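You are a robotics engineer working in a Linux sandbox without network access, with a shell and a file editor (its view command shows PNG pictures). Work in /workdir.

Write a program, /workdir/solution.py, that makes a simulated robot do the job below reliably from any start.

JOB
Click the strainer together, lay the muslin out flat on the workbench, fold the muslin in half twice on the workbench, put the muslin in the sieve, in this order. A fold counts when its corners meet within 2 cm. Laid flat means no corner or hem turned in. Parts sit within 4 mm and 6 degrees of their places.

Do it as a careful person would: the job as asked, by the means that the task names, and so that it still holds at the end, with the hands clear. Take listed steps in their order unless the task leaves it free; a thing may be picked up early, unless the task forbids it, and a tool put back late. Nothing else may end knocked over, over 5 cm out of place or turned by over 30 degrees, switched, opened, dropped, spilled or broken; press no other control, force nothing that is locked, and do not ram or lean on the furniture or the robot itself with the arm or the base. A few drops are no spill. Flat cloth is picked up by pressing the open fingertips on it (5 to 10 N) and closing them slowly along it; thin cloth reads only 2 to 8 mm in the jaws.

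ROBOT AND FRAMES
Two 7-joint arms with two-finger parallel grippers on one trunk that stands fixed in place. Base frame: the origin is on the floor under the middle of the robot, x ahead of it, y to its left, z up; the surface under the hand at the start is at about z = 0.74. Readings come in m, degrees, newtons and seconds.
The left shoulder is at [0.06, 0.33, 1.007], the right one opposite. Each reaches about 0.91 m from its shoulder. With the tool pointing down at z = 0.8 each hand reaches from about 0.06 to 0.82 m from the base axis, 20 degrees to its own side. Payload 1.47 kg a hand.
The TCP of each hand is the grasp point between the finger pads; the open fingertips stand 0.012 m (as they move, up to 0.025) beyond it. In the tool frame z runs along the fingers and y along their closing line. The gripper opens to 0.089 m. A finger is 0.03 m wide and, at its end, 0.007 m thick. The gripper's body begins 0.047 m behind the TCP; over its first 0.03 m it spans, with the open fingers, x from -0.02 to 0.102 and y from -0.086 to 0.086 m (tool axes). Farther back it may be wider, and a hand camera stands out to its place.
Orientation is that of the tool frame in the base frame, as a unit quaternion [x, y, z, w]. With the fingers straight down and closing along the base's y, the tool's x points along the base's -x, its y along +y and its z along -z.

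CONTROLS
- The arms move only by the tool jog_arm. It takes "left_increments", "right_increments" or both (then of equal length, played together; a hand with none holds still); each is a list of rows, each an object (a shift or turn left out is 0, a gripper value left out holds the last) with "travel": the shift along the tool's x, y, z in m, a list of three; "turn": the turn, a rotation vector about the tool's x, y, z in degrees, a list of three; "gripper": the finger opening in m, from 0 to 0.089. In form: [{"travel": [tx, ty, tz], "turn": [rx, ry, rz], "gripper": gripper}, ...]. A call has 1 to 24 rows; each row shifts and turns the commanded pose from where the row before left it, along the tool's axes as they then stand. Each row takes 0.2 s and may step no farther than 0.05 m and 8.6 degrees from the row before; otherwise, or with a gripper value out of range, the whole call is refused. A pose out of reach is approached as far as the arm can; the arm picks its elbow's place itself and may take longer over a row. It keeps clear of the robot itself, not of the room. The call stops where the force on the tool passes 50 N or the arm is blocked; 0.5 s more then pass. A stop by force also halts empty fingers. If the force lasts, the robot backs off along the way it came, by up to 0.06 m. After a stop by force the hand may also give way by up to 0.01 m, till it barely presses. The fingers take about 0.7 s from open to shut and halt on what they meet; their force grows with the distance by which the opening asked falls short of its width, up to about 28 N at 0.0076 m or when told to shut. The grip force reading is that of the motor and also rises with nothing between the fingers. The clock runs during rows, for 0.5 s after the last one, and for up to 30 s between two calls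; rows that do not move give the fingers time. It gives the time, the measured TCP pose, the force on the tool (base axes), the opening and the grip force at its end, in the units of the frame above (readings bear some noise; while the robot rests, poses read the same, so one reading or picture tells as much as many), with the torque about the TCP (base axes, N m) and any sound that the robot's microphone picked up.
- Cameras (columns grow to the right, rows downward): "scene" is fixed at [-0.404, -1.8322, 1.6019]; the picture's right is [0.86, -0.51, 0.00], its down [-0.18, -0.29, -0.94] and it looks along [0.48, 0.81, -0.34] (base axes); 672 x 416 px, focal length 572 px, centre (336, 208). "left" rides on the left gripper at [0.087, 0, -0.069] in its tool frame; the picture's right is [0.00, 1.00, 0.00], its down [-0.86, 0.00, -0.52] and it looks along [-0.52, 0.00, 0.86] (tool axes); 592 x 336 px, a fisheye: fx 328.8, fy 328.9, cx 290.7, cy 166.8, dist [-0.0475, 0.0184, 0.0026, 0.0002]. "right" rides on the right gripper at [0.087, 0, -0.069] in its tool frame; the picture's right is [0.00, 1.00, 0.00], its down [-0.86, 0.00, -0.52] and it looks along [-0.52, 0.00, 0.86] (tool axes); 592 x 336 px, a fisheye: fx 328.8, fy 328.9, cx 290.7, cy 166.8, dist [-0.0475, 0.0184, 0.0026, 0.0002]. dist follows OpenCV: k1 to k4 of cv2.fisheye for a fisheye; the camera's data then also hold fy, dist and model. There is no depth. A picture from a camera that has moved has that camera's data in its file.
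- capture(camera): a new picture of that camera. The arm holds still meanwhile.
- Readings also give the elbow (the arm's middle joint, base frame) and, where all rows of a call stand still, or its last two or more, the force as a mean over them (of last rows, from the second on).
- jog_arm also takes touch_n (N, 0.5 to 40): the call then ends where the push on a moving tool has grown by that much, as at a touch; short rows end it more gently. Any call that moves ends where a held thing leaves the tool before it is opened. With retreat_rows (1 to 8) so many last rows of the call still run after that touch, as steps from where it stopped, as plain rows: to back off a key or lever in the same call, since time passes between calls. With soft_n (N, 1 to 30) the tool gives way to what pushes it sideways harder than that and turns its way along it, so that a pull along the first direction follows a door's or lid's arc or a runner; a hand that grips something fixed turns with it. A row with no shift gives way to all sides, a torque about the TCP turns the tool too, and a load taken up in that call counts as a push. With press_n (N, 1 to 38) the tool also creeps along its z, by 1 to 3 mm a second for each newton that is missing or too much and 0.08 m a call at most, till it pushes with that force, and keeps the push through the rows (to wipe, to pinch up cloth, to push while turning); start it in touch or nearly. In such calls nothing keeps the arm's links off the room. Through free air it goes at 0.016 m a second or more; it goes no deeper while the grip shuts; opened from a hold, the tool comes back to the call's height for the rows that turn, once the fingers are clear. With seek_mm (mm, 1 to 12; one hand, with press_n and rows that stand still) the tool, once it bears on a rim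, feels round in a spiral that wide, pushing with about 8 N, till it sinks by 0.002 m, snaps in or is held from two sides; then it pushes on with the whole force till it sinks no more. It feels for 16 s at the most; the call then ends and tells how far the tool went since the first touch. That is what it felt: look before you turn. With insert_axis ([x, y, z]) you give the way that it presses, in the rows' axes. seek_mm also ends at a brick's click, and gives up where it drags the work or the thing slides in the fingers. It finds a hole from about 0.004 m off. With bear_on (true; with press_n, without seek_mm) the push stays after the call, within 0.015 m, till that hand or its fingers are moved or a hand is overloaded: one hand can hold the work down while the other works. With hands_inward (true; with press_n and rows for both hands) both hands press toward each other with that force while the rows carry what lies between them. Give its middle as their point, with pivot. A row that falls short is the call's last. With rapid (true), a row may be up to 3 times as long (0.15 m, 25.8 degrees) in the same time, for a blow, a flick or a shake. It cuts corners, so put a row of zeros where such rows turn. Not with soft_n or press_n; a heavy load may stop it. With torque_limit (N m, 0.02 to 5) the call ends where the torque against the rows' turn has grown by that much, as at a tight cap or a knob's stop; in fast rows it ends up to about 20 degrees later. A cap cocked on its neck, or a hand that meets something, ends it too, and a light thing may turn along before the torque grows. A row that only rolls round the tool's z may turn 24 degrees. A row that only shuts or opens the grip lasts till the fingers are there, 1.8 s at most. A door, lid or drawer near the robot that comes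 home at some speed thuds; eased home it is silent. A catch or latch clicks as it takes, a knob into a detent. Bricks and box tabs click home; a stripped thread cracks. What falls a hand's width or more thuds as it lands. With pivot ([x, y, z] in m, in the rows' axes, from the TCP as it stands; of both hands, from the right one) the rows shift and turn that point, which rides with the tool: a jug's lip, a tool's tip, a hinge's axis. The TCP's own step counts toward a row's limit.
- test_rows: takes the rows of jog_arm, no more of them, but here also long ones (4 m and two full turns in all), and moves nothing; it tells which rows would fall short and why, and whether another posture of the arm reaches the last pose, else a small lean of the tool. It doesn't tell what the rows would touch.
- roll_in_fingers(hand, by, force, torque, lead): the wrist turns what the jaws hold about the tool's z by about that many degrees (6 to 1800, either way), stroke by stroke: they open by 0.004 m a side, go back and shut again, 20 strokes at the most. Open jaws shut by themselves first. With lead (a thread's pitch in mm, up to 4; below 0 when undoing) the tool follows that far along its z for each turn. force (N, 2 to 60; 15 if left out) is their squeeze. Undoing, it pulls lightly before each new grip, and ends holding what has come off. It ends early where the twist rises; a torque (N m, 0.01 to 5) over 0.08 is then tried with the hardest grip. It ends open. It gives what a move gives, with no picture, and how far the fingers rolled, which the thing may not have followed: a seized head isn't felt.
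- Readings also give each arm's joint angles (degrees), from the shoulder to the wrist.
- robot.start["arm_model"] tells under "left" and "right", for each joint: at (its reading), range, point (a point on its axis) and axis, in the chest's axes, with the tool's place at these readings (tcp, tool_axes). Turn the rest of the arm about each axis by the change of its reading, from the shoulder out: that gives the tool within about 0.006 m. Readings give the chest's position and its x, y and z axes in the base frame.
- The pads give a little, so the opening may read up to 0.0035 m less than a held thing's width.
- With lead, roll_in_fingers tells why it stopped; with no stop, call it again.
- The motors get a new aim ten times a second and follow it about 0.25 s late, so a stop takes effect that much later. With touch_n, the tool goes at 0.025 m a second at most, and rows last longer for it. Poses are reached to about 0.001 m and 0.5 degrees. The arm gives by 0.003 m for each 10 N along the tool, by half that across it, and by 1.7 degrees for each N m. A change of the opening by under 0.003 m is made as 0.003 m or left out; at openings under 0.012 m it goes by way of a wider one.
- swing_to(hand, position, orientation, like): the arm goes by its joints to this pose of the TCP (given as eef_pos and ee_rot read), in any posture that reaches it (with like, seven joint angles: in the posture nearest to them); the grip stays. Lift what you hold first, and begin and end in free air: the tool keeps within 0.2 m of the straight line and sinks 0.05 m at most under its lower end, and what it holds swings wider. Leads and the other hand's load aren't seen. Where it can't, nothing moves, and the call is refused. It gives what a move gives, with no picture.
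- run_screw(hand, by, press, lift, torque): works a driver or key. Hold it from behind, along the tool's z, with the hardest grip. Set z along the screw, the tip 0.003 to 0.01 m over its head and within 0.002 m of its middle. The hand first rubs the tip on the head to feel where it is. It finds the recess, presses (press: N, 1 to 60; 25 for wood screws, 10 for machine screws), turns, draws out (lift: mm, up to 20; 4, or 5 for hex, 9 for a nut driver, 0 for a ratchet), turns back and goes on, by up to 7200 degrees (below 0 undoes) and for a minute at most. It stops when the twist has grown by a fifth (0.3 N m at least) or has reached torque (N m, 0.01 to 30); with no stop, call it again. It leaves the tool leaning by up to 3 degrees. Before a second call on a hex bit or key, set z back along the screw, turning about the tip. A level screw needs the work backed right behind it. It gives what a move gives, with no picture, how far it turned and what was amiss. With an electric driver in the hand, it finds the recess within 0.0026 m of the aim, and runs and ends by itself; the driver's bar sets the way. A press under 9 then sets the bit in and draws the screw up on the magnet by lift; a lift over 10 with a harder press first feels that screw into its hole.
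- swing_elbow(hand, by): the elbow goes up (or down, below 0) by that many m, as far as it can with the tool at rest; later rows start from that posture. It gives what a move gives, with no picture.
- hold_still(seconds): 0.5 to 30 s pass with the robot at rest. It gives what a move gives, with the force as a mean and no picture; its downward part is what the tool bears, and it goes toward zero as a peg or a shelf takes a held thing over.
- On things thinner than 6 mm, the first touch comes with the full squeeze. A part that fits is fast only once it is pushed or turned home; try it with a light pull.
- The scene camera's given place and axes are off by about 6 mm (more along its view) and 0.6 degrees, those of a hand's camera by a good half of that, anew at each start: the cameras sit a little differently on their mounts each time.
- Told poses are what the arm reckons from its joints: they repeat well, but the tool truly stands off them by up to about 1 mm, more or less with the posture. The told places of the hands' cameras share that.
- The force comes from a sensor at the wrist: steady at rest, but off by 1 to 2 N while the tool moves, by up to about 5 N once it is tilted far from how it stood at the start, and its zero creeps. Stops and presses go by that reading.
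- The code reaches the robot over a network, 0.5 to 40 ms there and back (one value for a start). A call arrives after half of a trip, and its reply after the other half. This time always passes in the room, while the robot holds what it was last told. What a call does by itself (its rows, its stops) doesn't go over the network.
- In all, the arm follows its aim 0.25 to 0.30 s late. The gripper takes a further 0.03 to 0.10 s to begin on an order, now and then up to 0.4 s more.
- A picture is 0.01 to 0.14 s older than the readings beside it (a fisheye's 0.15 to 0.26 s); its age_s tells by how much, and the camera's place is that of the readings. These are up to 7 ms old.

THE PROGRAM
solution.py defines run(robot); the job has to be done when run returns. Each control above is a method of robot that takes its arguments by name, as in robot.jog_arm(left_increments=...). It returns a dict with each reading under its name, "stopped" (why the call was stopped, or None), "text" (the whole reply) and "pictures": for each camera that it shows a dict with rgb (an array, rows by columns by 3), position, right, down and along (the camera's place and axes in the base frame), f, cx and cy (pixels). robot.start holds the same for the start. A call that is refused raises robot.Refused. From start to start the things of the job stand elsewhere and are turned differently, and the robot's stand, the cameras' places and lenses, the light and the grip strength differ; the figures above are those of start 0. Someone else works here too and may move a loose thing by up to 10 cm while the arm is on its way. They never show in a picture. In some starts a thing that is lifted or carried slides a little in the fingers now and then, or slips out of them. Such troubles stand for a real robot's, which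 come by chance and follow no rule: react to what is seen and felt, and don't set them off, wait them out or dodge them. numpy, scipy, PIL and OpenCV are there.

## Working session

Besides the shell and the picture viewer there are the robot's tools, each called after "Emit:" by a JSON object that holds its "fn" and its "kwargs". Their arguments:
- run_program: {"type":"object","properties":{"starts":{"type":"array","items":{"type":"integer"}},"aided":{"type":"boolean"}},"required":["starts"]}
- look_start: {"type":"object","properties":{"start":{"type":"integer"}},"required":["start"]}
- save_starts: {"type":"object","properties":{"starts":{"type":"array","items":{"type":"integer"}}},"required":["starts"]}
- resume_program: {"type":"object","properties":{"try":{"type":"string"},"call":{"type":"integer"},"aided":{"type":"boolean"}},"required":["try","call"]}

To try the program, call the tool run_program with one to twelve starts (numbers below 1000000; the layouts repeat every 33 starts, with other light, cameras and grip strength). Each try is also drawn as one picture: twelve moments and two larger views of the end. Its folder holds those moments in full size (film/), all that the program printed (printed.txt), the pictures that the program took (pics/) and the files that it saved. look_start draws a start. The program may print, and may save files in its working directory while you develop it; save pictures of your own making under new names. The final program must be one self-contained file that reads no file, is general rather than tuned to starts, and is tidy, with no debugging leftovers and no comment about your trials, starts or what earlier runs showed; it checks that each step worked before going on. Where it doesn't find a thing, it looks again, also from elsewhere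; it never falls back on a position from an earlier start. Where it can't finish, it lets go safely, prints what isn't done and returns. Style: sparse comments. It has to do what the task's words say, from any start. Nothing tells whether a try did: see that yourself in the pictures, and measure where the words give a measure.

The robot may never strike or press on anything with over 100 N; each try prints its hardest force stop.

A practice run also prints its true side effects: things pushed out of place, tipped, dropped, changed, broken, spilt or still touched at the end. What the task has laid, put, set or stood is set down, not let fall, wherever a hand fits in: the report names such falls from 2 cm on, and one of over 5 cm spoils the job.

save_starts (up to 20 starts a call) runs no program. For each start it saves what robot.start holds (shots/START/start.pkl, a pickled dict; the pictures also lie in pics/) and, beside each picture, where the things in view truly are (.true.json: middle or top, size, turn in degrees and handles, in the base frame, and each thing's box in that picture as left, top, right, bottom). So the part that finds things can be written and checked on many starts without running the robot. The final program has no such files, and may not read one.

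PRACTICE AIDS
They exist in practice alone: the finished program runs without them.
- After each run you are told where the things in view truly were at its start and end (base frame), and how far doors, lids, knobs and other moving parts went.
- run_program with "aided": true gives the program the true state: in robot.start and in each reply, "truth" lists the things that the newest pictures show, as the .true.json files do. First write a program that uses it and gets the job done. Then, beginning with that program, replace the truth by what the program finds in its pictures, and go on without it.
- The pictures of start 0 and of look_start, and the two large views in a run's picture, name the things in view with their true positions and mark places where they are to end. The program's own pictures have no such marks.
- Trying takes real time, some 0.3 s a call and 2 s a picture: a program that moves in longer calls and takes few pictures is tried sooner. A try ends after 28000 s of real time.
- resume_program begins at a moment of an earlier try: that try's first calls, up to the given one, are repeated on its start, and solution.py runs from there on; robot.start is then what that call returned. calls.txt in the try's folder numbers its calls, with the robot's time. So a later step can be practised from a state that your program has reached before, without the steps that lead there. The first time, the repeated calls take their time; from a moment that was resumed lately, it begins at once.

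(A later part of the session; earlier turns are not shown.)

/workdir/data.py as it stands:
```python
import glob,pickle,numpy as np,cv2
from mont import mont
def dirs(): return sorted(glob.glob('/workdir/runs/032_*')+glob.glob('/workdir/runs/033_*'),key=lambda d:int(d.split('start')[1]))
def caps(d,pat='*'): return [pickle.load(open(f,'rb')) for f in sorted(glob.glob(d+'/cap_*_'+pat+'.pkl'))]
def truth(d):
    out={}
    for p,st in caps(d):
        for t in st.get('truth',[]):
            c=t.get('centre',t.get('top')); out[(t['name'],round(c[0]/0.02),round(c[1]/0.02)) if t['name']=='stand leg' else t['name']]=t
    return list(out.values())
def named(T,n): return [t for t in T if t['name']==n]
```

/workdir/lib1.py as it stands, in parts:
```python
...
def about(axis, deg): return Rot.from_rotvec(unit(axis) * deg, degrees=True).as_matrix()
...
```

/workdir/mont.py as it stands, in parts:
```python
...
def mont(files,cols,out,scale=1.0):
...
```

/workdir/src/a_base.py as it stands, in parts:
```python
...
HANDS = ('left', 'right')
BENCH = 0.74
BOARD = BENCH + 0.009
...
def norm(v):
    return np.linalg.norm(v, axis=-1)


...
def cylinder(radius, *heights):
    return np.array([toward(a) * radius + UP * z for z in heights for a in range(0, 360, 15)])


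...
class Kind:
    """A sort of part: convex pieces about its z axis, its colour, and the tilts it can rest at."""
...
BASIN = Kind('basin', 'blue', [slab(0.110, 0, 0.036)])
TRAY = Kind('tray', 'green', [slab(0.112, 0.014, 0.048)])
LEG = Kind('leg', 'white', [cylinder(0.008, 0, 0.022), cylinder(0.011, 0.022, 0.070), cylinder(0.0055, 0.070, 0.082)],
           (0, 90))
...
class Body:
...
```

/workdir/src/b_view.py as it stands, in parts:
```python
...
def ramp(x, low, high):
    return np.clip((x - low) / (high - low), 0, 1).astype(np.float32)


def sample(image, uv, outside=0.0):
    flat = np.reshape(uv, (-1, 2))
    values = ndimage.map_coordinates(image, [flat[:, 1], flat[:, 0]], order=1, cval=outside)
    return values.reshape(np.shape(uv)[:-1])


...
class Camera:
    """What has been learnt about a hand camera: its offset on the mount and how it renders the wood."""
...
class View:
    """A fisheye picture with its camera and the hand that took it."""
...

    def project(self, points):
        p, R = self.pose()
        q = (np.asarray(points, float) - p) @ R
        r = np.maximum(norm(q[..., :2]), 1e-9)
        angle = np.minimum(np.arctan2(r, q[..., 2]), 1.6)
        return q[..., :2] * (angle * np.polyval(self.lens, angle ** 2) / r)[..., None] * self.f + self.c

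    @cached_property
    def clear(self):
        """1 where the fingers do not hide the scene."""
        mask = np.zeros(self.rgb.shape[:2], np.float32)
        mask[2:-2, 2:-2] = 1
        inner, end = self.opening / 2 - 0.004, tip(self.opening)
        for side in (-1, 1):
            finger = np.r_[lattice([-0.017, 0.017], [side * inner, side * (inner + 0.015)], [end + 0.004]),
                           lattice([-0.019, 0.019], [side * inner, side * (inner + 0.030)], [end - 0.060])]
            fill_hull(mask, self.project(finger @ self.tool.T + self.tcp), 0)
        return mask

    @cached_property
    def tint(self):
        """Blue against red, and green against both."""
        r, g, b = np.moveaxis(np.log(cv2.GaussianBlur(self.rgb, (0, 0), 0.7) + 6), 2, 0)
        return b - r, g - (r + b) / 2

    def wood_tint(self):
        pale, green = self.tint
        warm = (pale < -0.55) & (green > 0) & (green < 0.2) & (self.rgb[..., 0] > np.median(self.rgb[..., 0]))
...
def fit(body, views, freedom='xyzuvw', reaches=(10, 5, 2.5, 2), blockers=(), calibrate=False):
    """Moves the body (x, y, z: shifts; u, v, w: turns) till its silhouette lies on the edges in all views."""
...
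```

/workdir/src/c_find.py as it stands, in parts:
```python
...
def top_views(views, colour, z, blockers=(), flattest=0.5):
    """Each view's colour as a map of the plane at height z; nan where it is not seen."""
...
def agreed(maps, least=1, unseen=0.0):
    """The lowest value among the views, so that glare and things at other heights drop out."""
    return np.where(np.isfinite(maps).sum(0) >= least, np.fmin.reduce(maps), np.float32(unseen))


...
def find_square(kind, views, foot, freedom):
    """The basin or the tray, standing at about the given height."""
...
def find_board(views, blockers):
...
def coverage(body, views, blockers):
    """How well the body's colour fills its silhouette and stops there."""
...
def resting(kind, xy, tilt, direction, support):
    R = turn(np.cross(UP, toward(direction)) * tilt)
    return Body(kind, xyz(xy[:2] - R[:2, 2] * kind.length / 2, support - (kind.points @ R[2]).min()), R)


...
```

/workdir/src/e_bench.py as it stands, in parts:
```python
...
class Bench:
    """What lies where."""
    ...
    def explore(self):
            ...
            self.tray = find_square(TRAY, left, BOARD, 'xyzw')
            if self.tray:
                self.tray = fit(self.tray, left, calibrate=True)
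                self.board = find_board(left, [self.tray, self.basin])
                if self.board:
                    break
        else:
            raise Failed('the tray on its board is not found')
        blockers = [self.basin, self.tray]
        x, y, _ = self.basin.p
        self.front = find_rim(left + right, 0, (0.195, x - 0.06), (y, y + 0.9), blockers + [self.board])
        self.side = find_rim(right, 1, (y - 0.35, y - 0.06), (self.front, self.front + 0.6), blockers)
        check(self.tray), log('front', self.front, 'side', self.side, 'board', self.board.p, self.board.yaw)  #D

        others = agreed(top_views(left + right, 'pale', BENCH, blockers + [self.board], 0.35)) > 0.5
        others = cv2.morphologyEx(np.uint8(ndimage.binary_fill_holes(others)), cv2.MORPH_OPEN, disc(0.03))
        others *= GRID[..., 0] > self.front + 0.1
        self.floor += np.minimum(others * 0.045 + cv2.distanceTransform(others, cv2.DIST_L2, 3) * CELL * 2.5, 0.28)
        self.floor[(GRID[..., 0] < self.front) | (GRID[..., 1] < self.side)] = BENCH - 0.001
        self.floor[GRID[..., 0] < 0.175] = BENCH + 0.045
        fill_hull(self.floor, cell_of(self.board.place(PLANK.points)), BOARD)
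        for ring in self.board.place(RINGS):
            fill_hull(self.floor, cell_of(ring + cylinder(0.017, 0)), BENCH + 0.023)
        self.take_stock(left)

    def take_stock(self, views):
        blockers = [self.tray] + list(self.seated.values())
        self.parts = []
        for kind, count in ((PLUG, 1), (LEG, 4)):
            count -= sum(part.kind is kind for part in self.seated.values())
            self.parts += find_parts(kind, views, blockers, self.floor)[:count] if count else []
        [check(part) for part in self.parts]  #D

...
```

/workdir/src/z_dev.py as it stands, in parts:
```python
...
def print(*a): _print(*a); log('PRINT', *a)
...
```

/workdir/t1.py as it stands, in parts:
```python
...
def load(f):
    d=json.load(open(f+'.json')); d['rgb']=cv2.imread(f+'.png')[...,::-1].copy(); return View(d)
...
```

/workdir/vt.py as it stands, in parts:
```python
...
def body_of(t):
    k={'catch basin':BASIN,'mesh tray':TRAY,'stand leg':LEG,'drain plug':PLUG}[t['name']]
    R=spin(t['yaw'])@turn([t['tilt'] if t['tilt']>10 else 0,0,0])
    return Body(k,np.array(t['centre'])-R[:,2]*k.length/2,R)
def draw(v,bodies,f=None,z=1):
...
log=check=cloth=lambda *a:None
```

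```bash
cd /workdir; grep -v '   \. ' runs/034_start1/log.txt | cut -c1-235 | sed 's/array//g' | head -90; tail -1 runs/034_start1/log.txt; grep -B6 -A6 'left the tool' runs/034_start1/log.txt | cut -c1-160 | head -16
```

```text
  21.7 #14 CHECK basin [ 0.468 -0.303  0.758] err [-1.2  0.7  0. ] tilt 0/0 yaw 0.3 m 0.88 [ 0.3117 -1.2934 -0.0847  0.3209 -0.033  -0.1654]
  47.1 #32 rim 0.28 0.15
  47.1 #32 rim 0.34 0.15
  47.1 #32 CHECK tray [0.636 0.439 0.777] err [2.4 0.4 3.8] tilt 1/0 yaw -0.3 m 0.92
  47.1 #32 front 0.328678951174821 side -0.4479672503232527 board [0.5545 0.3558 0.74  ] 0.1056919542315813
  47.1 #32 CHECK plug [0.452 0.495 0.757] err [0.3 1.1 0. ] tilt 0/0  m 1.40
  47.1 #32 CHECK leg [0.469 0.183 0.751] err [-1.1  0.4 -0. ] tilt 90/90  m 1.33
  47.1 #32 CHECK leg [0.526 0.236 0.79 ] err [-0.6  0.7  0. ] tilt 0/0  m 1.31
  47.1 #32 CHECK leg [0.445 0.369 0.79 ] err [-0.4  2.6  0. ] tilt 0/0  m 1.14
  47.1 #32 CHECK leg [ 0.871 -0.057  0.751] err [ 343.5 -292.   -39. ] tilt 90/0  m 0.90
  55.8 #35 before drag [ 1.3241 -0.5053  0.    ] 0.9240506329113924
  85.2 #54 CHECK basin [0.461 0.034 0.758] err [0.  0.1 0. ] tilt 0/0 yaw -1.0 m 0.97 [ 0.2792  2.2127  8.2639  0.054  -0.1974  0.176 ]
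  85.2 #54 plan plug 0 0 [(([0.4523, 0.4951, 0.784 ]), ([ 0., -0.,  0.]), -165.0, 0), (([0.461 , 0.0341, 0.79  ]), ([ 0., -0.,  0.]), 135.0, 0)]
  94.2 #60 refit [0.451  0.4946 0.757 ] 0 1.67 free [0.4509 0.4945 0.7595] 0 1.76
  94.2 #60 CHECK plug [0.451 0.495 0.757] err [-1.   0.6  0. ] tilt 0/0  m 1.67
  94.2 #60 plan plug 0 0 [(([0.451 , 0.4946, 0.784 ]), ([ 0., -0.,  0.]), -165.0, 0), (([0.461 , 0.0341, 0.79  ]), ([ 0., -0.,  0.]), 135.0, 0)]
 100.5 #63 before pick [-0.9609 -0.2601  0.    ] 0.686046511627907
 106.6 #66 picked 0.0109
 118.1 #70 CHECK plug [0.46  0.034 0.799] err [-0.8  0.7  0.4] tilt 0/1  m 0.00 expected in hand
 118.1 #70 CHECK plug [0.46  0.034 0.799] err [-0.8  0.7  0.4] tilt 0/1  m 0.00 seen in hand
 118.1 #70 CHECK basin [0.461 0.034 0.758] err [0.  0.1 0. ] tilt 0/0 yaw -1.0 m 0.97 known
 118.1 #70 CHECK basin [0.461 0.035 0.758] err [-0.5  0.5  0. ] tilt 0/0 yaw -1.0 m 1.00 at hover
 120.8 #72 first stop [ 0.2586 -0.3804  8.2205]
 124.4 #73 !! ['the left tool went since the first touch: [-0.0004, 0.0005, -0.0063]', 'heard: snap', 'stopped in row 6 (left hand): it sank and bears again, or is held from two sides; the commanded pose is now the measured one']
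 124.4 #73 pressed [-0.0414  0.1196  0.7205] True
 126.5 #75 plan leg 0 3 [(([0.5264, 0.2357, 0.808 ]), ([ 0., -0.,  0.]), -165.0, 0), (([ 0.543 , -0.0479,  0.805 ]), ([ 0., -0.,  0.]), 165.0, 0)]
 133.7 #81 refit [0.5267 0.2357 0.79  ] 0 1.45 free [0.5267 0.2357 0.7905] 0 1.48
 133.7 #81 CHECK leg [0.527 0.236 0.79 ] err [-0.3  0.7  0. ] tilt 0/0  m 1.45
 133.7 #81 plan leg 0 3 [(([0.5267, 0.2357, 0.808 ]), ([ 0., -0.,  0.]), -165.0, 0), (([ 0.543 , -0.0479,  0.805 ]), ([ 0., -0.,  0.]), 165.0, 0)]
 138.2 #84 before pick [-0.9885 -0.8129  0.    ] 0.5431034482758621
 144.1 #87 picked 0.0217
 150.7 #90 CHECK leg [ 0.542 -0.047  0.823] err [ 0.3 -0.2  1.1] tilt 0/0  m 0.00 expected in hand
 150.7 #90 CHECK leg [ 0.541 -0.044  0.826] err [-1.3  2.7  4.1] tilt 6/0  m 0.61 seen in hand
 150.7 #90 CHECK basin [0.461 0.034 0.758] err [0.  1.1 0. ] tilt 0/0 yaw -1.0 m 0.97 known
 150.7 #90 CHECK basin [0.461 0.034 0.758] err [0.1 1.2 0. ] tilt 0/0 yaw -1.0 m 0.85 at hover
 154.6 #92 first stop [ 0.2646 -0.6744  2.6364]
 156.3 #93 !! ['heard: snap']
 156.3 #93 pressed [ 2.0646 -1.8744  1.3364] True
 158.8 #95 plan leg 0 4 [(([0.4446, 0.3686, 0.808 ]), ([ 0., -0.,  0.]), -165.0, 0), (([0.543 , 0.1161, 0.805 ]), ([ 0., -0.,  0.]), 165.0, 0)]
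 167.7 #101 refit [0.4442 0.3666 0.79  ] 0 1.48 free [0.4442 0.3665 0.7907] 0 1.47
 167.7 #101 CHECK leg [0.444 0.367 0.79 ] err [-0.8  0.6  0. ] tilt 0/0  m 1.48
 167.7 #101 plan leg 0 4 [(([0.4442, 0.3666, 0.808 ]), ([ 0., -0.,  0.]), -165.0, 0), (([0.543 , 0.1161, 0.805 ]), ([ 0., -0.,  0.]), 165.0, 0)]
 172.5 #104 before pick [ 0.5781 -0.1806  0.    ] 0.31896551724137934
 178.4 #107 picked 0.0217
 185.6 #110 CHECK leg [0.542 0.116 0.823] err [-0.1  0.4  0.1] tilt 0/1  m 0.00 expected in hand
 185.6 #110 CHECK leg [0.536 0.113 0.838] err [-5.8 -3.4 15.5] tilt 28/1  m 0.35 seen in hand
 185.6 #110 CHECK basin [0.461 0.034 0.758] err [-1.   2.1  0. ] tilt 0/0 yaw -0.0 m 0.97 known
 185.6 #110 CHECK basin [0.46  0.033 0.758] err [-1.5  0.6  0. ] tilt 0/0 yaw -0.2 m 1.00 at hover
 189.2 #112 first stop [ 0.0526 -0.2744  1.6364]
 190.9 #113 !! ['heard: snap']
 190.9 #113 pressed [ 1.2526 -0.5744  0.4364] True
 193.9 #115 plan leg 370 2 [(([0.469 , 0.1698, 0.7714]), ([38.,  0., -0.]), -90.0, 150), (([0.3594, 0.1106, 0.8006]), ([ 14., -50.,   0.]), 15.0, 150)]
 201.6 #121 refit [0.4696 0.1845 0.751 ] 90 1.71 free [0.4686 0.1849 0.7578] 102 1.32
 201.6 #121 CHECK leg [0.47  0.185 0.751] err [-0.4 -0.5 -0. ] tilt 90/90  m 1.71
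 201.6 #121 plan leg 364 2 [(([0.4696, 0.1709, 0.7714]), ([38., -0.,  0.]), -90.0, 150), (([0.3613, 0.106 , 0.8006]), ([ 26., -45.,   0.]), 30.0, 150)]
 209.9 #125 before pick [-0.0575  0.4642  0.    ] 0.9132947976878613
 216.0 #128 picked 0.0217
 225.7 #132 CHECK leg [0.379 0.115 0.823] err [ 0.8  0.4 -0.1] tilt 0/0  m 0.00 expected in hand
 225.7 #132 CHECK leg [0.377 0.115 0.826] err [-0.7 -0.2  3.3] tilt 21/0  m 0.34 seen in hand
 225.7 #132 CHECK basin [0.461 0.034 0.758] err [-2.   2.1  0. ] tilt 0/0 yaw -0.0 m 0.97 known
 225.7 #132 CHECK basin [0.462 0.031 0.758] err [-1.3 -1.4  0. ] tilt 0/0 yaw -2.3 m 0.82 at hover
 228.2 #134 first stop [ 0.0768 -0.373  18.5321]
 246.7 #135 !! ['the left tool went since the first touch: [-0.0051, 0.0017, 0.0]']
 246.7 #135 pressed [-4.6232  0.627   1.3321] False
 261.4 #141 !! ['heard: snap']
 261.4 #141 push_on True 0.00014136013499799205 True
 262.4 #142 plan leg 220 1 [(([0.4484, 0.565 , 0.7718]), ([ 0., 45., -0.]), -0.0, 0), (([ 0.3841, -0.067 ,  0.8018]), ([43., 12., -0.]), 105.0, 150)]
 262.4 #142 plan leg 86 1 [(([0.4415, 0.5786, 0.7694]), ([-50.,  29.,   0.]), 60.0, 0), (([ 0.3914, -0.0356,  0.8027]), ([-23.,  23.,   0.]), -135.0, 8)]
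 262.4 #142 plan leg 74 1 [(([0.4337, 0.5807, 0.7694]), ([-58.,   0.,   0.]), 90.0, 0), (([ 0.3914, -0.0356,  0.8027]), ([-23.,  23.,   0.]), -135.0, 8)]
 262.4 #142 plan leg 68 1 [(([0.4258, 0.5786, 0.7694]), ([-50., -29.,   0.]), 120.0, 0), (([ 0.3914, -0.0356,  0.8027]), ([-23.,  23.,   0.]), -135.0, 8)]
 262.4 #142 plan leg 66 1 [(([0.4201, 0.5729, 0.7694]), ([-29., -50.,   0.]), 150.0, 0), (([ 0.3914, -0.0356,  0.8027]), ([-23.,  23.,   0.]), -135.0, 8)]
 262.4 #142 plan leg 196 1 [(([0.4189, 0.565 , 0.7718]), ([ -0., -45.,   0.]), 180.0, 0), (([ 0.3841, -0.067 ,  0.8018]), ([43., 12., -0.]), 105.0, 150)]
 262.4 #142 plan leg 61 1 [(([0.4201, 0.5571, 0.7694]), ([ 29., -50.,   0.]), -150.0, 0), (([ 0.3914, -0.0356,  0.8027]), ([-23.,  23.,   0.]), -135.0, 8)]
 262.4 #142 plan leg 199 1 [(([0.4263, 0.5522, 0.7718]), ([ 39., -23.,   0.]), -120.0, 0), (([ 0.3841, -0.067 ,  0.8018]), ([43., 12., -0.]), 105.0, 150)]
 262.4 #142 plan leg 86 1 [(([0.4337, 0.5493, 0.7694]), ([58., -0.,  0.]), -90.0, 30), (([ 0.3914, -0.0356,  0.8027]), ([-23.,  23.,   0.]), -135.0, 8)]
 262.4 #142 plan leg 204 1 [(([0.4411, 0.5522, 0.7718]), ([39., 22., -0.]), -60.0, 0), (([ 0.3841, -0.067 ,  0.8018]), ([43., 12., -0.]), 105.0, 150)]
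 262.4 #142 plan leg 209 1 [(([0.4465, 0.5576, 0.7718]), ([22., 39., -0.]), -30.0, 0), (([ 0.3841, -0.067 ,  0.8018]), ([43., 12., -0.]), 105.0, 150)]
 262.4 #142 plan leg 228 1 [(([0.4834, 0.6   , 0.7718]), ([ 0., 45., -0.]), -0.0, 8), (([ 0.3841, -0.067 ,  0.8018]), ([43., 12., -0.]), 105.0, 150)]
 262.4 #142 plan leg 213 1 [(([0.4765, 0.6135, 0.7707]), ([-45.,  26.,   0.]), 60.0, 0), (([ 0.361 , -0.0528,  0.8026]), ([ 10., -37.,   0.]), 15.0, 150)]
 262.4 #142 plan leg 75 1 [(([0.4687, 0.6157, 0.7694]), ([-58.,   0.,   0.]), 90.0, 0), (([ 0.3914, -0.0356,  0.8027]), ([-23.,  23.,   0.]), -135.0, 8)]
 262.4 #142 plan leg 68 1 [(([0.4608, 0.6136, 0.7694]), ([-50., -29.,   0.]), 120.0, 0), (([ 0.3914, -0.0356,  0.8027]), ([-23.,  23.,   0.]), -135.0, 8)]
 262.4 #142 plan leg 66 1 [(([0.4551, 0.6079, 0.7694]), ([-29., -50.,   0.]), 150.0, 0), (([ 0.3914, -0.0356,  0.8027]), ([-23.,  23.,   0.]), -135.0, 8)]
 262.4 #142 plan leg 63 1 [(([0.453 , 0.6   , 0.7694]), ([ -0., -58.,   0.]), 180.0, 0), (([ 0.3914, -0.0356,  0.8027]), ([-23.,  23.,   0.]), -135.0, 8)]
 262.4 #142 plan leg 61 1 [(([0.4551, 0.5921, 0.7694]), ([ 29., -50.,   0.]), -150.0, 0), (([ 0.3914, -0.0356,  0.8027]), ([-23.,  23.,   0.]), -135.0, 8)]
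 262.4 #142 plan leg 199 1 [(([0.4613, 0.5872, 0.7718]), ([ 39., -23.,   0.]), -120.0, 0), (([ 0.3841, -0.067 ,  0.8018]), ([43., 12., -0.]), 105.0, 150)]
 262.4 #142 plan leg 228 1 [(([0.4687, 0.5844, 0.7707]), ([52., -0.,  0.]), -90.0, 30), (([ 0.3923, -0.0347,  0.8026]), ([-27.,  27.,   0.]), -135.0, 150)]
 262.4 #142 plan leg 212 1 [(([0.4761, 0.5872, 0.7718]), ([39., 22., -0.]), -60.0, 8), (([ 0.3841, -0.067 ,  0.8018]), ([43., 12., -0.]), 105.0, 150)]
 262.4 #142 plan leg 209 1 [(([0.4815, 0.5926, 0.7718]), ([22., 39., -0.]), -30.0, 0), (([ 0.3841, -0.067 ,  0.8018]), ([43., 12., -0.]), 105.0, 150)]
 262.4 #142 plan leg 98 1 [(([0.4144, 0.565 , 0.7694]), ([ 0., 58., -0.]), -0.0, 30), (([ 0.3914, -0.0356,  0.8027]), ([-23.,  23.,   0.]), -135.0, 8)]
 262.4 #142 plan leg 75 1 [(([0.3987, 0.5807, 0.7694]), ([-58.,   0.,   0.]), 90.0, 0), (([ 0.3914, -0.0356,  0.8027]), ([-23.,  23.,   0.]), -135.0, 8)]
 654.5 #393 END wall 635 cpu 64
 334.9 #180 before pick [0.3155 0.2377 0.    ] 0.8983050847457628
 336.1 #181    . l [0.3606 0.2662 0.8693] [-138   27  149  157  -18   49  101] F [-0.1, -0.1, 0.0] g 0.0381 0.1 
 339.8 #182    . l [0.3607 0.265  0.7992] [-133   14  142  161  -17   31  100] F [-0.1, 0.1, -0.2] g 0.0381 0.0 {'touch_n': 6}
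 340.9 #183    . l [0.3607 0.2651 0.7992] [-133   14  142  161  -17   31  100] F [-0.1, 0.0, 0.0] g 0.0217 28.1 
 340.9 #183 picked 0.0217
 344.2 #184    . l [0.3876 0.1622 0.903 ] [-123   17  151  144  -11   52   96] F [-0.1, -0.2, -0.4] g 0.0 22.4 
 344.2 #184 !! ['heard: thud', 'stopped in row 15 (left hand): the held thing left the tool; the commanded pose is now the measured one']
 344.2 #184 PRINT trying again: stopped in row 15 (left hand): the held thing left the tool; the commanded pose is now the measured one
 345.2 #185    . l [0.3875 0.1624 0.903 ] [-123   17  151  144  -11   52   96] F [-0.3, 0.2, 0.0] g 0.014 0.1 
 345.2 #185 !! ['heard: thud']
 346.5 #186    . l [0.3876 0.1624 0.9833] [-124   23  154  135  -11   66   97] F [0.0, 0.3, -0.1] g 0.014 0.1 
 349.1 #187    . l [ 0.3398 -0.0099  1.0164] [-80  11 152 126 -48  73 110] F [-0.1, -0.2, -0.3] g 0.0889 0.1 
 355.1 #190    . l [0.4757 0.0811 1.0407] [-55  57 106 108 -34  78 -54] F [-0.3, 0.0, -0.3] g 0.0889 0.0 
 359.4 #193    . l [0.4836 0.4036 1.0645] [-94  57 116 107 -42  96 -58] F [-0.1, 0.2, -0.1] g 0.0889 0.1 
```

```bash
cd /workdir; cat >> vt.py <<'E'
import os,re
class Run:
    def __init__(s,n,start=None):
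        s.d=sorted(glob.glob('/workdir/runs/%03d_start%s'%(n,'*' if start is None else start)))[0]; s.cam={h:Camera() for h in HANDS}
        s.files={int(os.path.basename(f).split('_')[1]):f for f in glob.glob(s.d+'/cap_*.pkl')}; s.ids=sorted(s.files); s.log=open(s.d+'/log.txt').read()
        for h in HANDS:
            k=[i for i in s.ids if h in os.path.basename(s.files[i])]
            if k: s.view(k[0])
        for h,m in zip(('right','left'),re.findall(r'CHECK basin.* m \S+ \[(.*)\]',s.log)): s.cam[h].offset=np.array(m.split(),float)*[.001,.001,.001,1,1,1]
    def view(s,i):
        p,st=pickle.load(open(s.files[i],'rb')); h=s.files[i][:-4].split('_')[-1]
        v=View(p,s.cam[h],np.array(st[h+'_eef_pos']),Rotation.from_quat(st[h+'_ee_rot']).as_matrix(),st[h+'_opening']); v.truth=st.get('truth',[]); v.i=i; return v
    def views(s,a,b): return [s.view(i) for i in s.ids if a<=i<=b]
def label(im,t):
    im=np.ascontiguousarray(im); cv2.putText(im,str(t),(3,15),0,0.55,(0,255,255),1); return im
E
cat > t8.py <<'E'
from vt import *
r=Run(34); V=r.views(18,32)
ims=[label(draw(v,[]),v.i) for v in V]+[draw(V[2],[],'plastic')]+[label(draw(r.view(i),[]),i) for i in (70,90,110,132,104,125)]
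mont(ims,3,'tmp/m.jpg')
for v in V: print(sample(v.plastic,v.project([0.361,0.265,0.818])),sample(v.pale,v.project([0.361,0.265,0.818])),sample(v.white,v.project([0.361,0.265,0.818])),sample(v.clear,v.project([0.361,0.265,0.818])))
E
python3 t8.py
```

```text
0.0 0.0 0.0 0.0
0.0 0.0 0.0 0.0
1.0 0.83570045 1.516843 1.0
0.95684534 0.6848959 1.0263602 1.0
1.0 0.8067384 1.2921348 1.0
```

View /workdir/tmp/m.jpg

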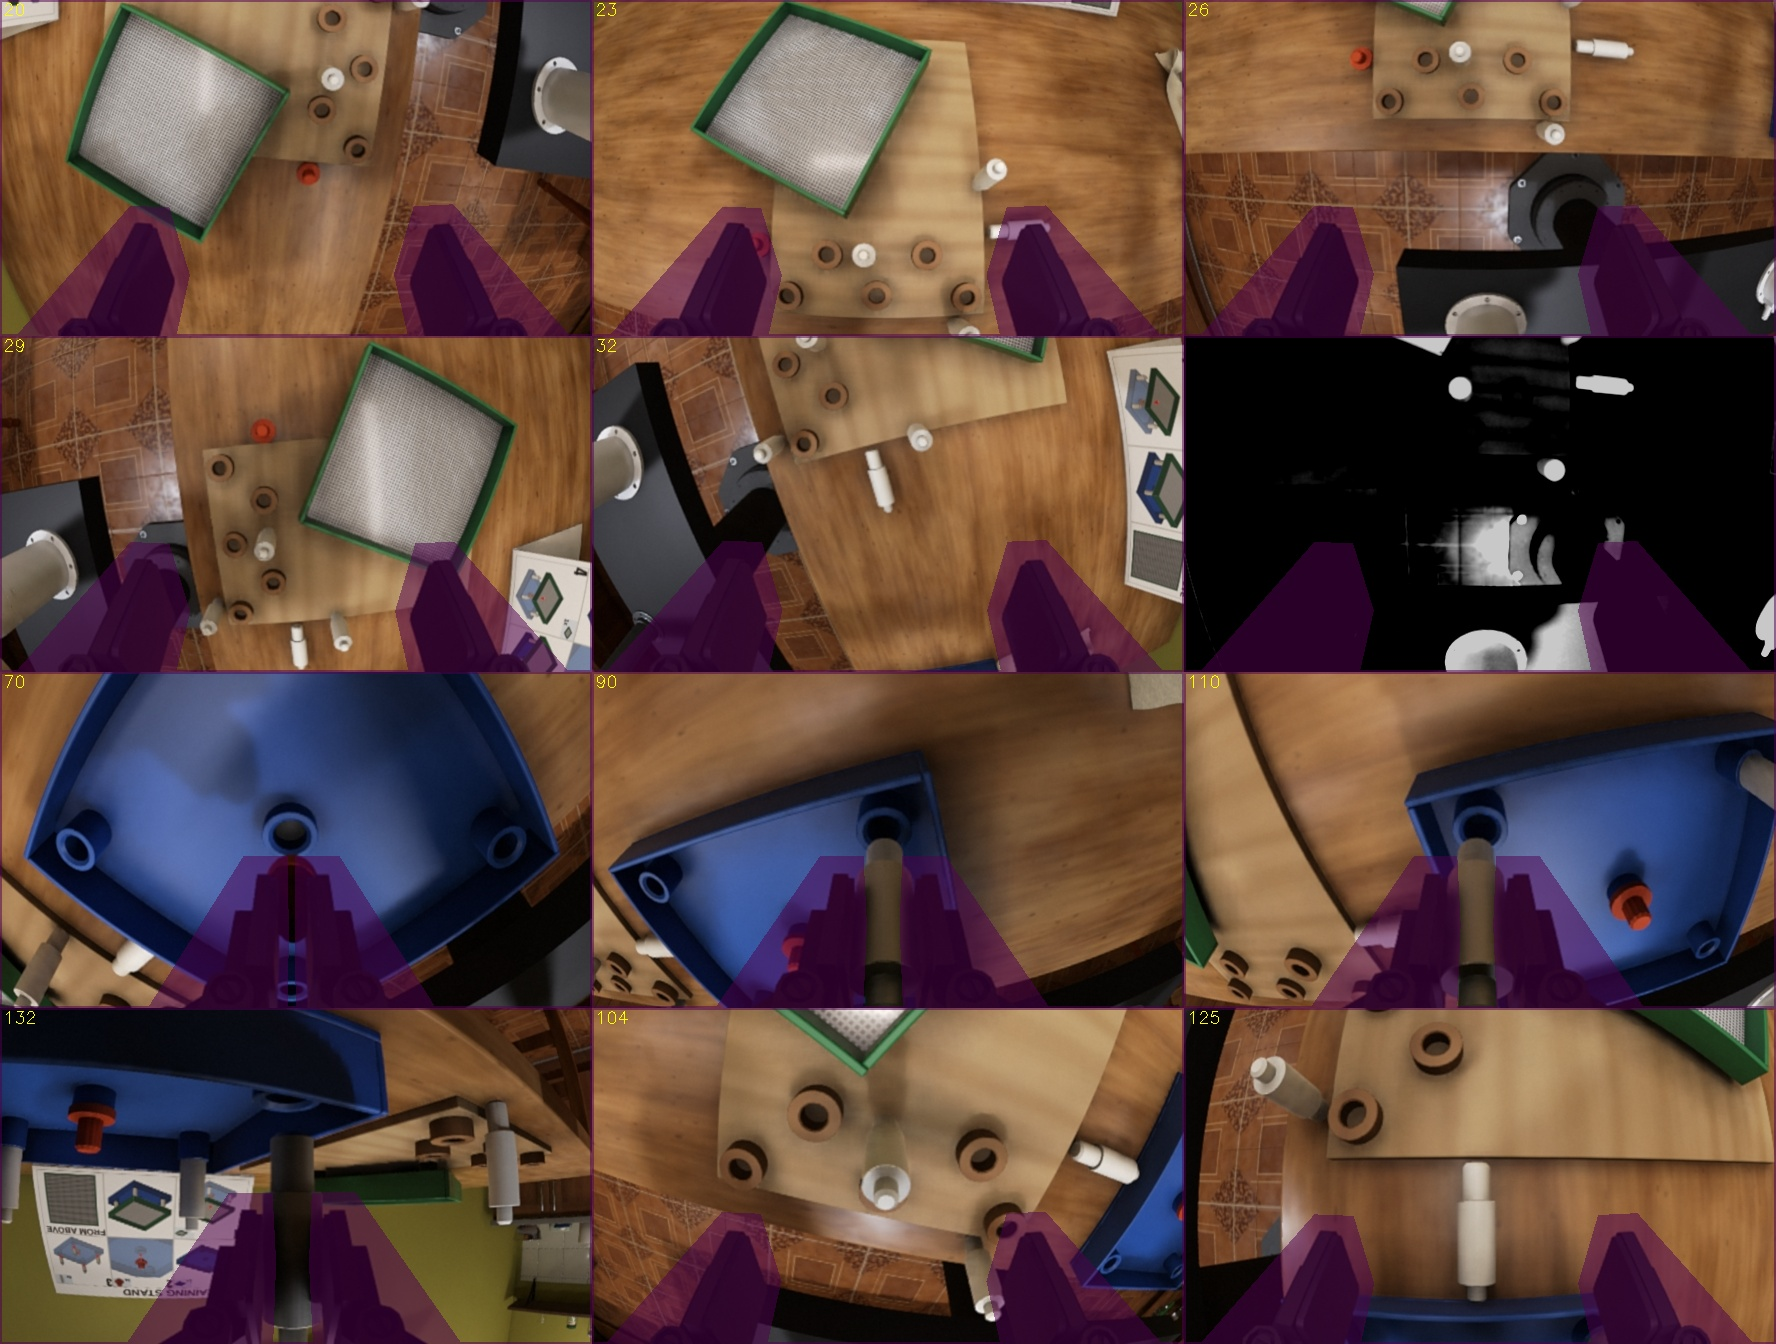

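```bash
cd /workdir; cat > t9.py <<'E'
from vt import *
import vt
TOP=Kind('leg','white',[cylinder(0.011,0.060,0.070),cylinder(0.0055,0.070,0.082)])
sets=[]
for d in dirs():
    T=truth(d); cam=Camera(); V=views(d,'L[1-4]','left',cam)
    tr=fit(fit(body_of(named(T,'mesh tray')[0]),V),V,calibrate=True)
    sets+=[(V,body_of(t),[tr]) for t in named(T,'stand leg') if t['tilt']<5]
r=Run(34); V=r.views(18,32)
far=sets+[(V,resting(LEG,np.array([0.361,0.265]),0,0,BENCH),[])]
near=[(r.views(76,81),resting(LEG,np.array([0.527,0.235]),0,0,BOARD),[]),(r.views(96,101),resting(LEG,np.array([0.445,0.366]),0,0,BOARD),[]),([r.view(84)],resting(LEG,np.array([0.527,0.235]),0,0,BOARD),[]),([r.view(104)],resting(LEG,np.array([0.445,0.366]),0,0,BOARD),[])]
for name,S in (('far',far),('near',near)):
  for feat in ('B','pale','mix'):
    for V,b,bl in S:
        for v in V:
            v.__dict__.pop('white',None); v.plastic; w=v.white; p=ramp(v.pale,0,0.9)*ramp(w,0.1,0.4)
            v.white={'B':w,'pale':p,'mix':(w+p)/2}[feat]
    for K in (LEG,TOP):
        o=[]
        for V,b,bl in S:
            f=fit(Body(K,b.p+[0.002,-0.002,0],b.R),V,'xy',(8,4,2),bl); g=fit(f,V,'xyz',(4,2),bl)
            L=vt.LEG; vt.LEG=K; c=coverage(f,V,bl); vt.LEG=L
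            o.append((norm(f.p-b.p)*1000,f.match,c,(g.p-b.p)[2]*1000))
        o=np.array(o); print(name,feat,len(K.pieces),'err',np.percentile(o[:,0],[50,90,100]).round(1),'match',np.percentile(o[:,1],[0,10,50]).round(2),'cover',np.percentile(o[:,2],[0,10,50]).round(2),'dz',np.percentile(o[:,3],[0,10,50,90,100]).round(1),'last',o[-1].round(2))
E
python3 t9.py
```

```text
far B 3 err [1.2 2.7 4.7] match [0.41 0.54 0.68] cover [0.   0.36 0.49] dz [-4.1 -1.8 -0.1  2.   3.1] last [2.04 0.65 0.42 2.18]
far B 2 err [ 1.4  3.5 11.2] match [0.52 0.57 0.66] cover [0.   0.53 0.66] dz [-24.2   0.5   4.3   7.8  10.3] last [2.14 0.66 0.5  7.77]
far pale 3 err [1.2 3.1 4. ] match [0.56 0.68 0.81] cover [0.   0.36 0.49] dz [-5.8 -1.5  0.2  2.3  4.2] last [2.15 0.63 0.42 3.28]
far pale 2 err [1.4 3.1 8.1] match [0.51 0.57 0.66] cover [0.   0.54 0.67] dz [-5.5 -1.4  1.5  4.3  7. ] last [1.64 0.57 0.5  6.92]
far mix 3 err [1.2 2.7 4.3] match [0.5  0.64 0.75] cover [0.   0.36 0.49] dz [-5.1 -1.7 -0.1  2.1  4. ] last [2.03 0.66 0.42 2.87]
far mix 2 err [1.4 3.4 8.2] match [0.49 0.57 0.66] cover [0.   0.54 0.66] dz [-16.1  -0.4   3.    7.    8.9] last [1.77 0.64 0.5  7.71]
near B 3 err [0.9 1.2 1.2] match [0.28 0.36 0.67] cover [0.12 0.12 0.4 ] dz [-1.6 -1.5 -0.4  0.6  0.7] last [ 0.43  0.28  0.14 -1.57]
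near B 2 err [0.9 1.3 1.5] match [0.4  0.41 0.48] cover [0.07 0.11 0.45] dz [-5.9 -4.7  0.   2.3  2.5] last [ 0.42  0.4   0.21 -1.88]
near pale 3 err [0.8 1.  1. ] match [0.31 0.41 0.75] cover [0.11 0.12 0.4 ] dz [-1.2 -1.1 -0.1  0.8  0.9] last [ 0.42  0.31  0.14 -1.24]
near pale 2 err [0.7 1.  1. ] match [0.41 0.43 0.52] cover [0.06 0.1  0.45] dz [-1.4 -1.4 -0.2  1.1  1.2] last [ 0.42  0.48  0.21 -1.21]
near mix 3 err [0.8 0.9 1. ] match [0.28 0.37 0.7 ] cover [0.11 0.12 0.4 ] dz [-1.4 -1.3 -0.3  0.7  0.7] last [ 0.43  0.28  0.14 -1.4 ]
near mix 2 err [0.9 1.  1.1] match [0.43 0.43 0.51] cover [0.06 0.1  0.45] dz [-3.  -2.6 -0.2  1.4  1.5] last [ 0.42  0.43  0.21 -1.77]
```

```bash
cd /workdir; python3 - <<'E'
s=open('src/b_view.py').read()
a=s.index("    @cached_property\n    def white"); b=s.index("    @cached_property\n    def tan")
s=s[:a]+'''    @cached_property
    def light(self):
        return cv2.GaussianBlur(self.rgb[..., 2], (0, 0), 0.7) / np.float32(np.percentile(self.rgb[..., 0], 75))

    @cached_property
    def white(self):
        return ramp(self.pale, 0, 0.9) * ramp(self.light, 0.1, 0.4) * ramp(-self.pale, -1.6, -1.1)

    @cached_property
    def plastic(self):
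        return ramp(self.pale, 0.35, 0.70) * ramp(self.light, 0.3, 0.6) * ramp(-self.pale, -1.45, -1.15)

'''+s[b:]
open('src/b_view.py','w').write(s)
s=open('src/e_bench.py').read()
s=s.replace('''        blockers = [self.basin, self.tray]
        x, y, _''','''        self.map_floor(left, right)
        self.take_stock(left)

    def map_floor(self, left, right):
        """The heights of all that stays put: bench, board, rings, and whatever else stands about."""
        blockers = [self.basin, self.tray]
        x, y, _''').replace('''BENCH + 0.023)
        self.take_stock(left)
''','''BENCH + 0.023)
''')
open('src/e_bench.py','w').write(s)
E
cat > t10.py <<'E'
from vt import *
r=Run(34); V=r.views(18,32); R=r.views(0,17)
b=Bench(None); b.basin=find_square(BASIN,R,BENCH,'xyw'); b.tray=find_square(TRAY,V,BOARD,'xyzw'); b.board=find_board(V,[b.tray,b.basin]); b.map_floor(V,R)
ims=[np.clip((b.floor-0.73)*3000,0,255)]+[agreed(top_views(V,'plastic',z,[b.tray]),2,0.2)*255 for z in (0.818,0.758)]
mont([cv2.applyColorMap(np.uint8(i),cv2.COLORMAP_TURBO)[::-1,::-1] for i in ims],3,'tmp/m.jpg',0.7)
b.take_stock(V); print([(p.centre,p.match) for p in b.parts])
E
python3 t10.py
```

```text
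[(array([0.4531, 0.4946, 0.757 ]), np.float64(1.45511723047199)), (array([0.4686, 0.1825, 0.751 ]), np.float64(1.564313945401071)), (array([0.526 , 0.2358, 0.79  ]), np.float64(1.4139479545051883)), (array([0.4448, 0.3672, 0.79  ]), np.float64(1.3597650768776008)), (array([0.3598, 0.2667, 0.781 ]), np.float64(1.0388533285440489))]
```

View /workdir/tmp/m.jpg

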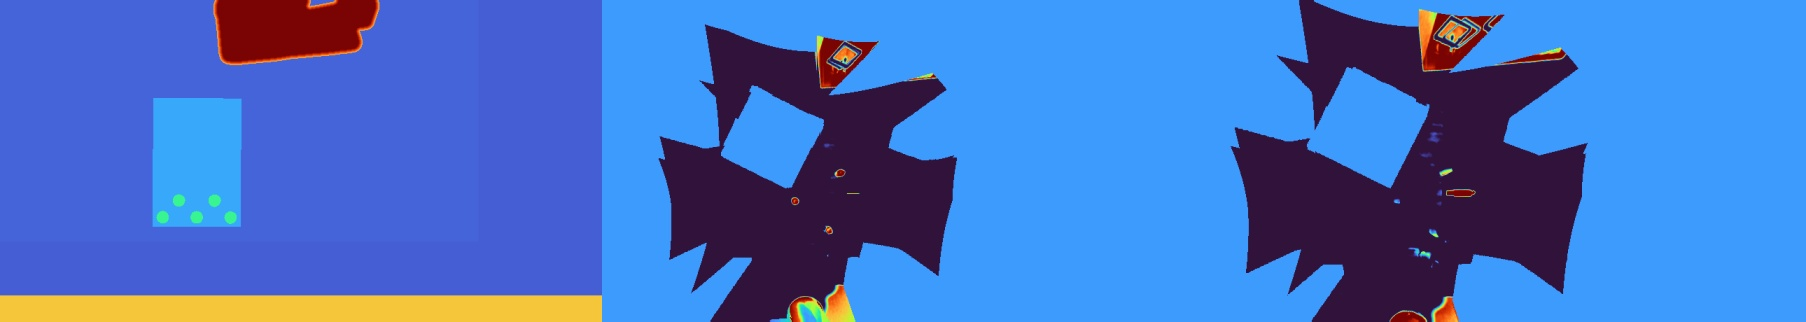

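```bash
cd /workdir; grep '   \. l' runs/034_start1/log.txt | sed 's/ F .*//; s/  */ /g; s/ \. l//' | awk 'NR%2==1' | head -60 | paste - - | cut -c1-200
```

```text
 7.2 #2 [0.4197 0.3299 1.0699] [ 0 -23 0 123 0 81 0]	 35.9 #21 [0.4334 0.3496 1.0185] [ -5 -51 5 170 19 14 -17]
 43.1 #27 [0.479 0.4281 1.0639] [-52 -19 42 118 -7 70 76]	 73.7 #43 [0.3762 0.0321 1.0926] [ -8 -40 48 129 12 55 34]
 81.4 #49 [0.4614 0.0321 0.9603] [-88 -11 121 111 11 64 -8]	 90.2 #55 [0.4522 0.4951 0.9068] [-131 12 110 132 -14 53 -69]
 99.5 #61 [0.4506 0.4955 0.8545] [-130 -4 107 136 5 43 -12]	 105.5 #65 [0.4507 0.4942 0.7848] [-144 -20 123 137 30 35 -30]
 112.1 #67 [0.4556 0.2857 0.8296] [-110 0 117 142 -1 38 -5]	 119.3 #71 [0.4616 0.0342 0.8031] [-107 -24 142 121 22 42 -24]
 124.4 #73 [0.461 0.0342 0.7907] [-107 -26 142 121 25 40 -26]	 126.5 #75 [0.4607 0.0342 0.8649] [-100 -18 134 119 16 50 -20]
 132.7 #79 [0.5267 0.2357 0.9404] [-103 -7 113 118 8 60 74]	 139.4 #85 [0.5266 0.2357 0.8786] [-112 -14 121 123 16 51 15]
 144.1 #87 [0.5272 0.2353 0.8082] [-119 -24 129 125 28 42 6]	 151.7 #91 [ 0.5432 -0.0481 0.8305] [-115 -41 145 89 26 58 8]
 156.3 #93 [ 0.5451 -0.0498 0.8063] [-115 -44 145 89 28 56 6]	 158.8 #95 [ 0.5431 -0.0481 0.8703] [-113 -39 141 87 26 63 8]
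 166.7 #99 [0.445 0.3674 0.9401] [-145 18 142 136 -13 59 91]	 173.7 #105 [0.444 0.3671 0.8785] [-130 15 125 142 -16 48 22]
 178.4 #107 [0.4443 0.3662 0.8083] [-122 -2 116 146 3 33 7]	 186.6 #111 [0.5433 0.1166 0.8304] [-121 -26 141 113 22 48 -6]
 190.9 #113 [0.5443 0.1155 0.8054] [-121 -30 142 113 25 45 -8]	 193.9 #115 [0.5435 0.1164 0.8715] [-116 -23 136 111 20 54 -5]
 200.6 #119 [0.4687 0.1832 0.9003] [-96 4 117 131 -5 51 -76]	 208.9 #123 [0.4695 0.1709 0.842 ] [-92 -35 122 116 -4 64 122]
 215.1 #127 [0.4698 0.1712 0.771 ] [-97 -43 129 117 1 56 122]	 221.4 #129 [0.4039 0.1309 0.8411] [-82 -7 130 140 -48 52 28]
 226.7 #133 [0.3618 0.1064 0.8273] [-69 -6 130 148 -66 53 -35]	 246.7 #135 [0.3567 0.1066 0.8019] [-66 -14 127 149 -65 46 -32]
 249.2 #137 [0.3572 0.1104 0.874 ] [-61 10 124 149 -69 68 -39]	 256.7 #139 [0.3796 0.1162 0.8934] [-86 20 122 140 -21 52 107]
 261.4 #141 [0.3819 0.1134 0.8524] [-80 12 114 143 -16 43 102]	 284.3 #143 [0.3765 0.1176 0.9024] [-86 22 123 140 -24 55 109]
 288.2 #145 [ 0.3423 -0.0098 1.0182] [-78 11 149 126 -48 73 110]	 298.5 #151 [0.4824 0.4041 1.063 ] [-94 57 116 108 -41 96 -58]
 306.7 #157 [0.3391 0.3508 1.0629] [-136 69 153 148 -35 81 31]	 314.1 #163 [0.4885 0.2331 1.0621] [-130 9 151 110 -15 79 99]
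 323.1 #169 [0.4571 0.0331 0.9397] [-112 -8 147 114 5 60 -89]	 330.6 #175 [0.3608 0.2672 0.9304] [-138 35 152 151 -18 62 95]
 336.1 #181 [0.3606 0.2662 0.8693] [-138 27 149 157 -18 49 101]	 340.9 #183 [0.3607 0.2651 0.7992] [-133 14 142 161 -17 31 100]
 345.2 #185 [0.3875 0.1624 0.903 ] [-123 17 151 144 -11 52 96]	 349.1 #187 [ 0.3398 -0.0099 1.0164] [-80 11 152 126 -48 73 110]
 359.4 #193 [0.4836 0.4036 1.0645] [-94 57 116 107 -42 96 -58]	 366.8 #199 [0.3377 0.3499 1.0639] [-135 70 153 148 -36 82 31]
 375.0 #205 [0.4897 0.2349 1.0635] [-130 8 150 109 -14 80 98]	 387.2 #211 [0.475 0.0798 1.0418] [-55 58 107 108 -35 78 -52]
 395.5 #217 [0.4327 0.2299 1.0178] [-125 54 148 161 -74 43 71]	 402.7 #223 [0.4786 0.3091 1.0637] [-129 13 146 113 -26 84 108]
 412.8 #229 [ 0.3392 -0.0091 1.0181] [-80 12 151 126 -48 73 110]	 423.7 #235 [0.4845 0.5541 1.0651] [-96 60 111 92 -48 104 -76]
 431.9 #241 [0.338 0.501 1.0639] [-146 72 139 140 -43 84 8]	 439.2 #247 [0.489 0.3834 1.0633] [-130 17 135 114 -22 78 86]
 448.9 #253 [0.4588 0.0327 0.94 ] [-110 -8 145 114 5 60 -89]	 461.2 #259 [0.4752 0.0805 1.04 ] [-55 57 106 107 -34 78 -52]
 469.6 #265 [0.435 0.3499 1.0186] [-139 68 134 163 -74 42 46]	 476.7 #271 [0.4784 0.4292 1.0637] [-141 17 143 116 -31 78 96]
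 485.9 #277 [ 0.3399 -0.0106 1.0168] [-80 11 151 126 -48 73 110]	 495.0 #283 [0.4823 0.2853 1.0627] [-85 52 117 112 -38 89 -46]
```

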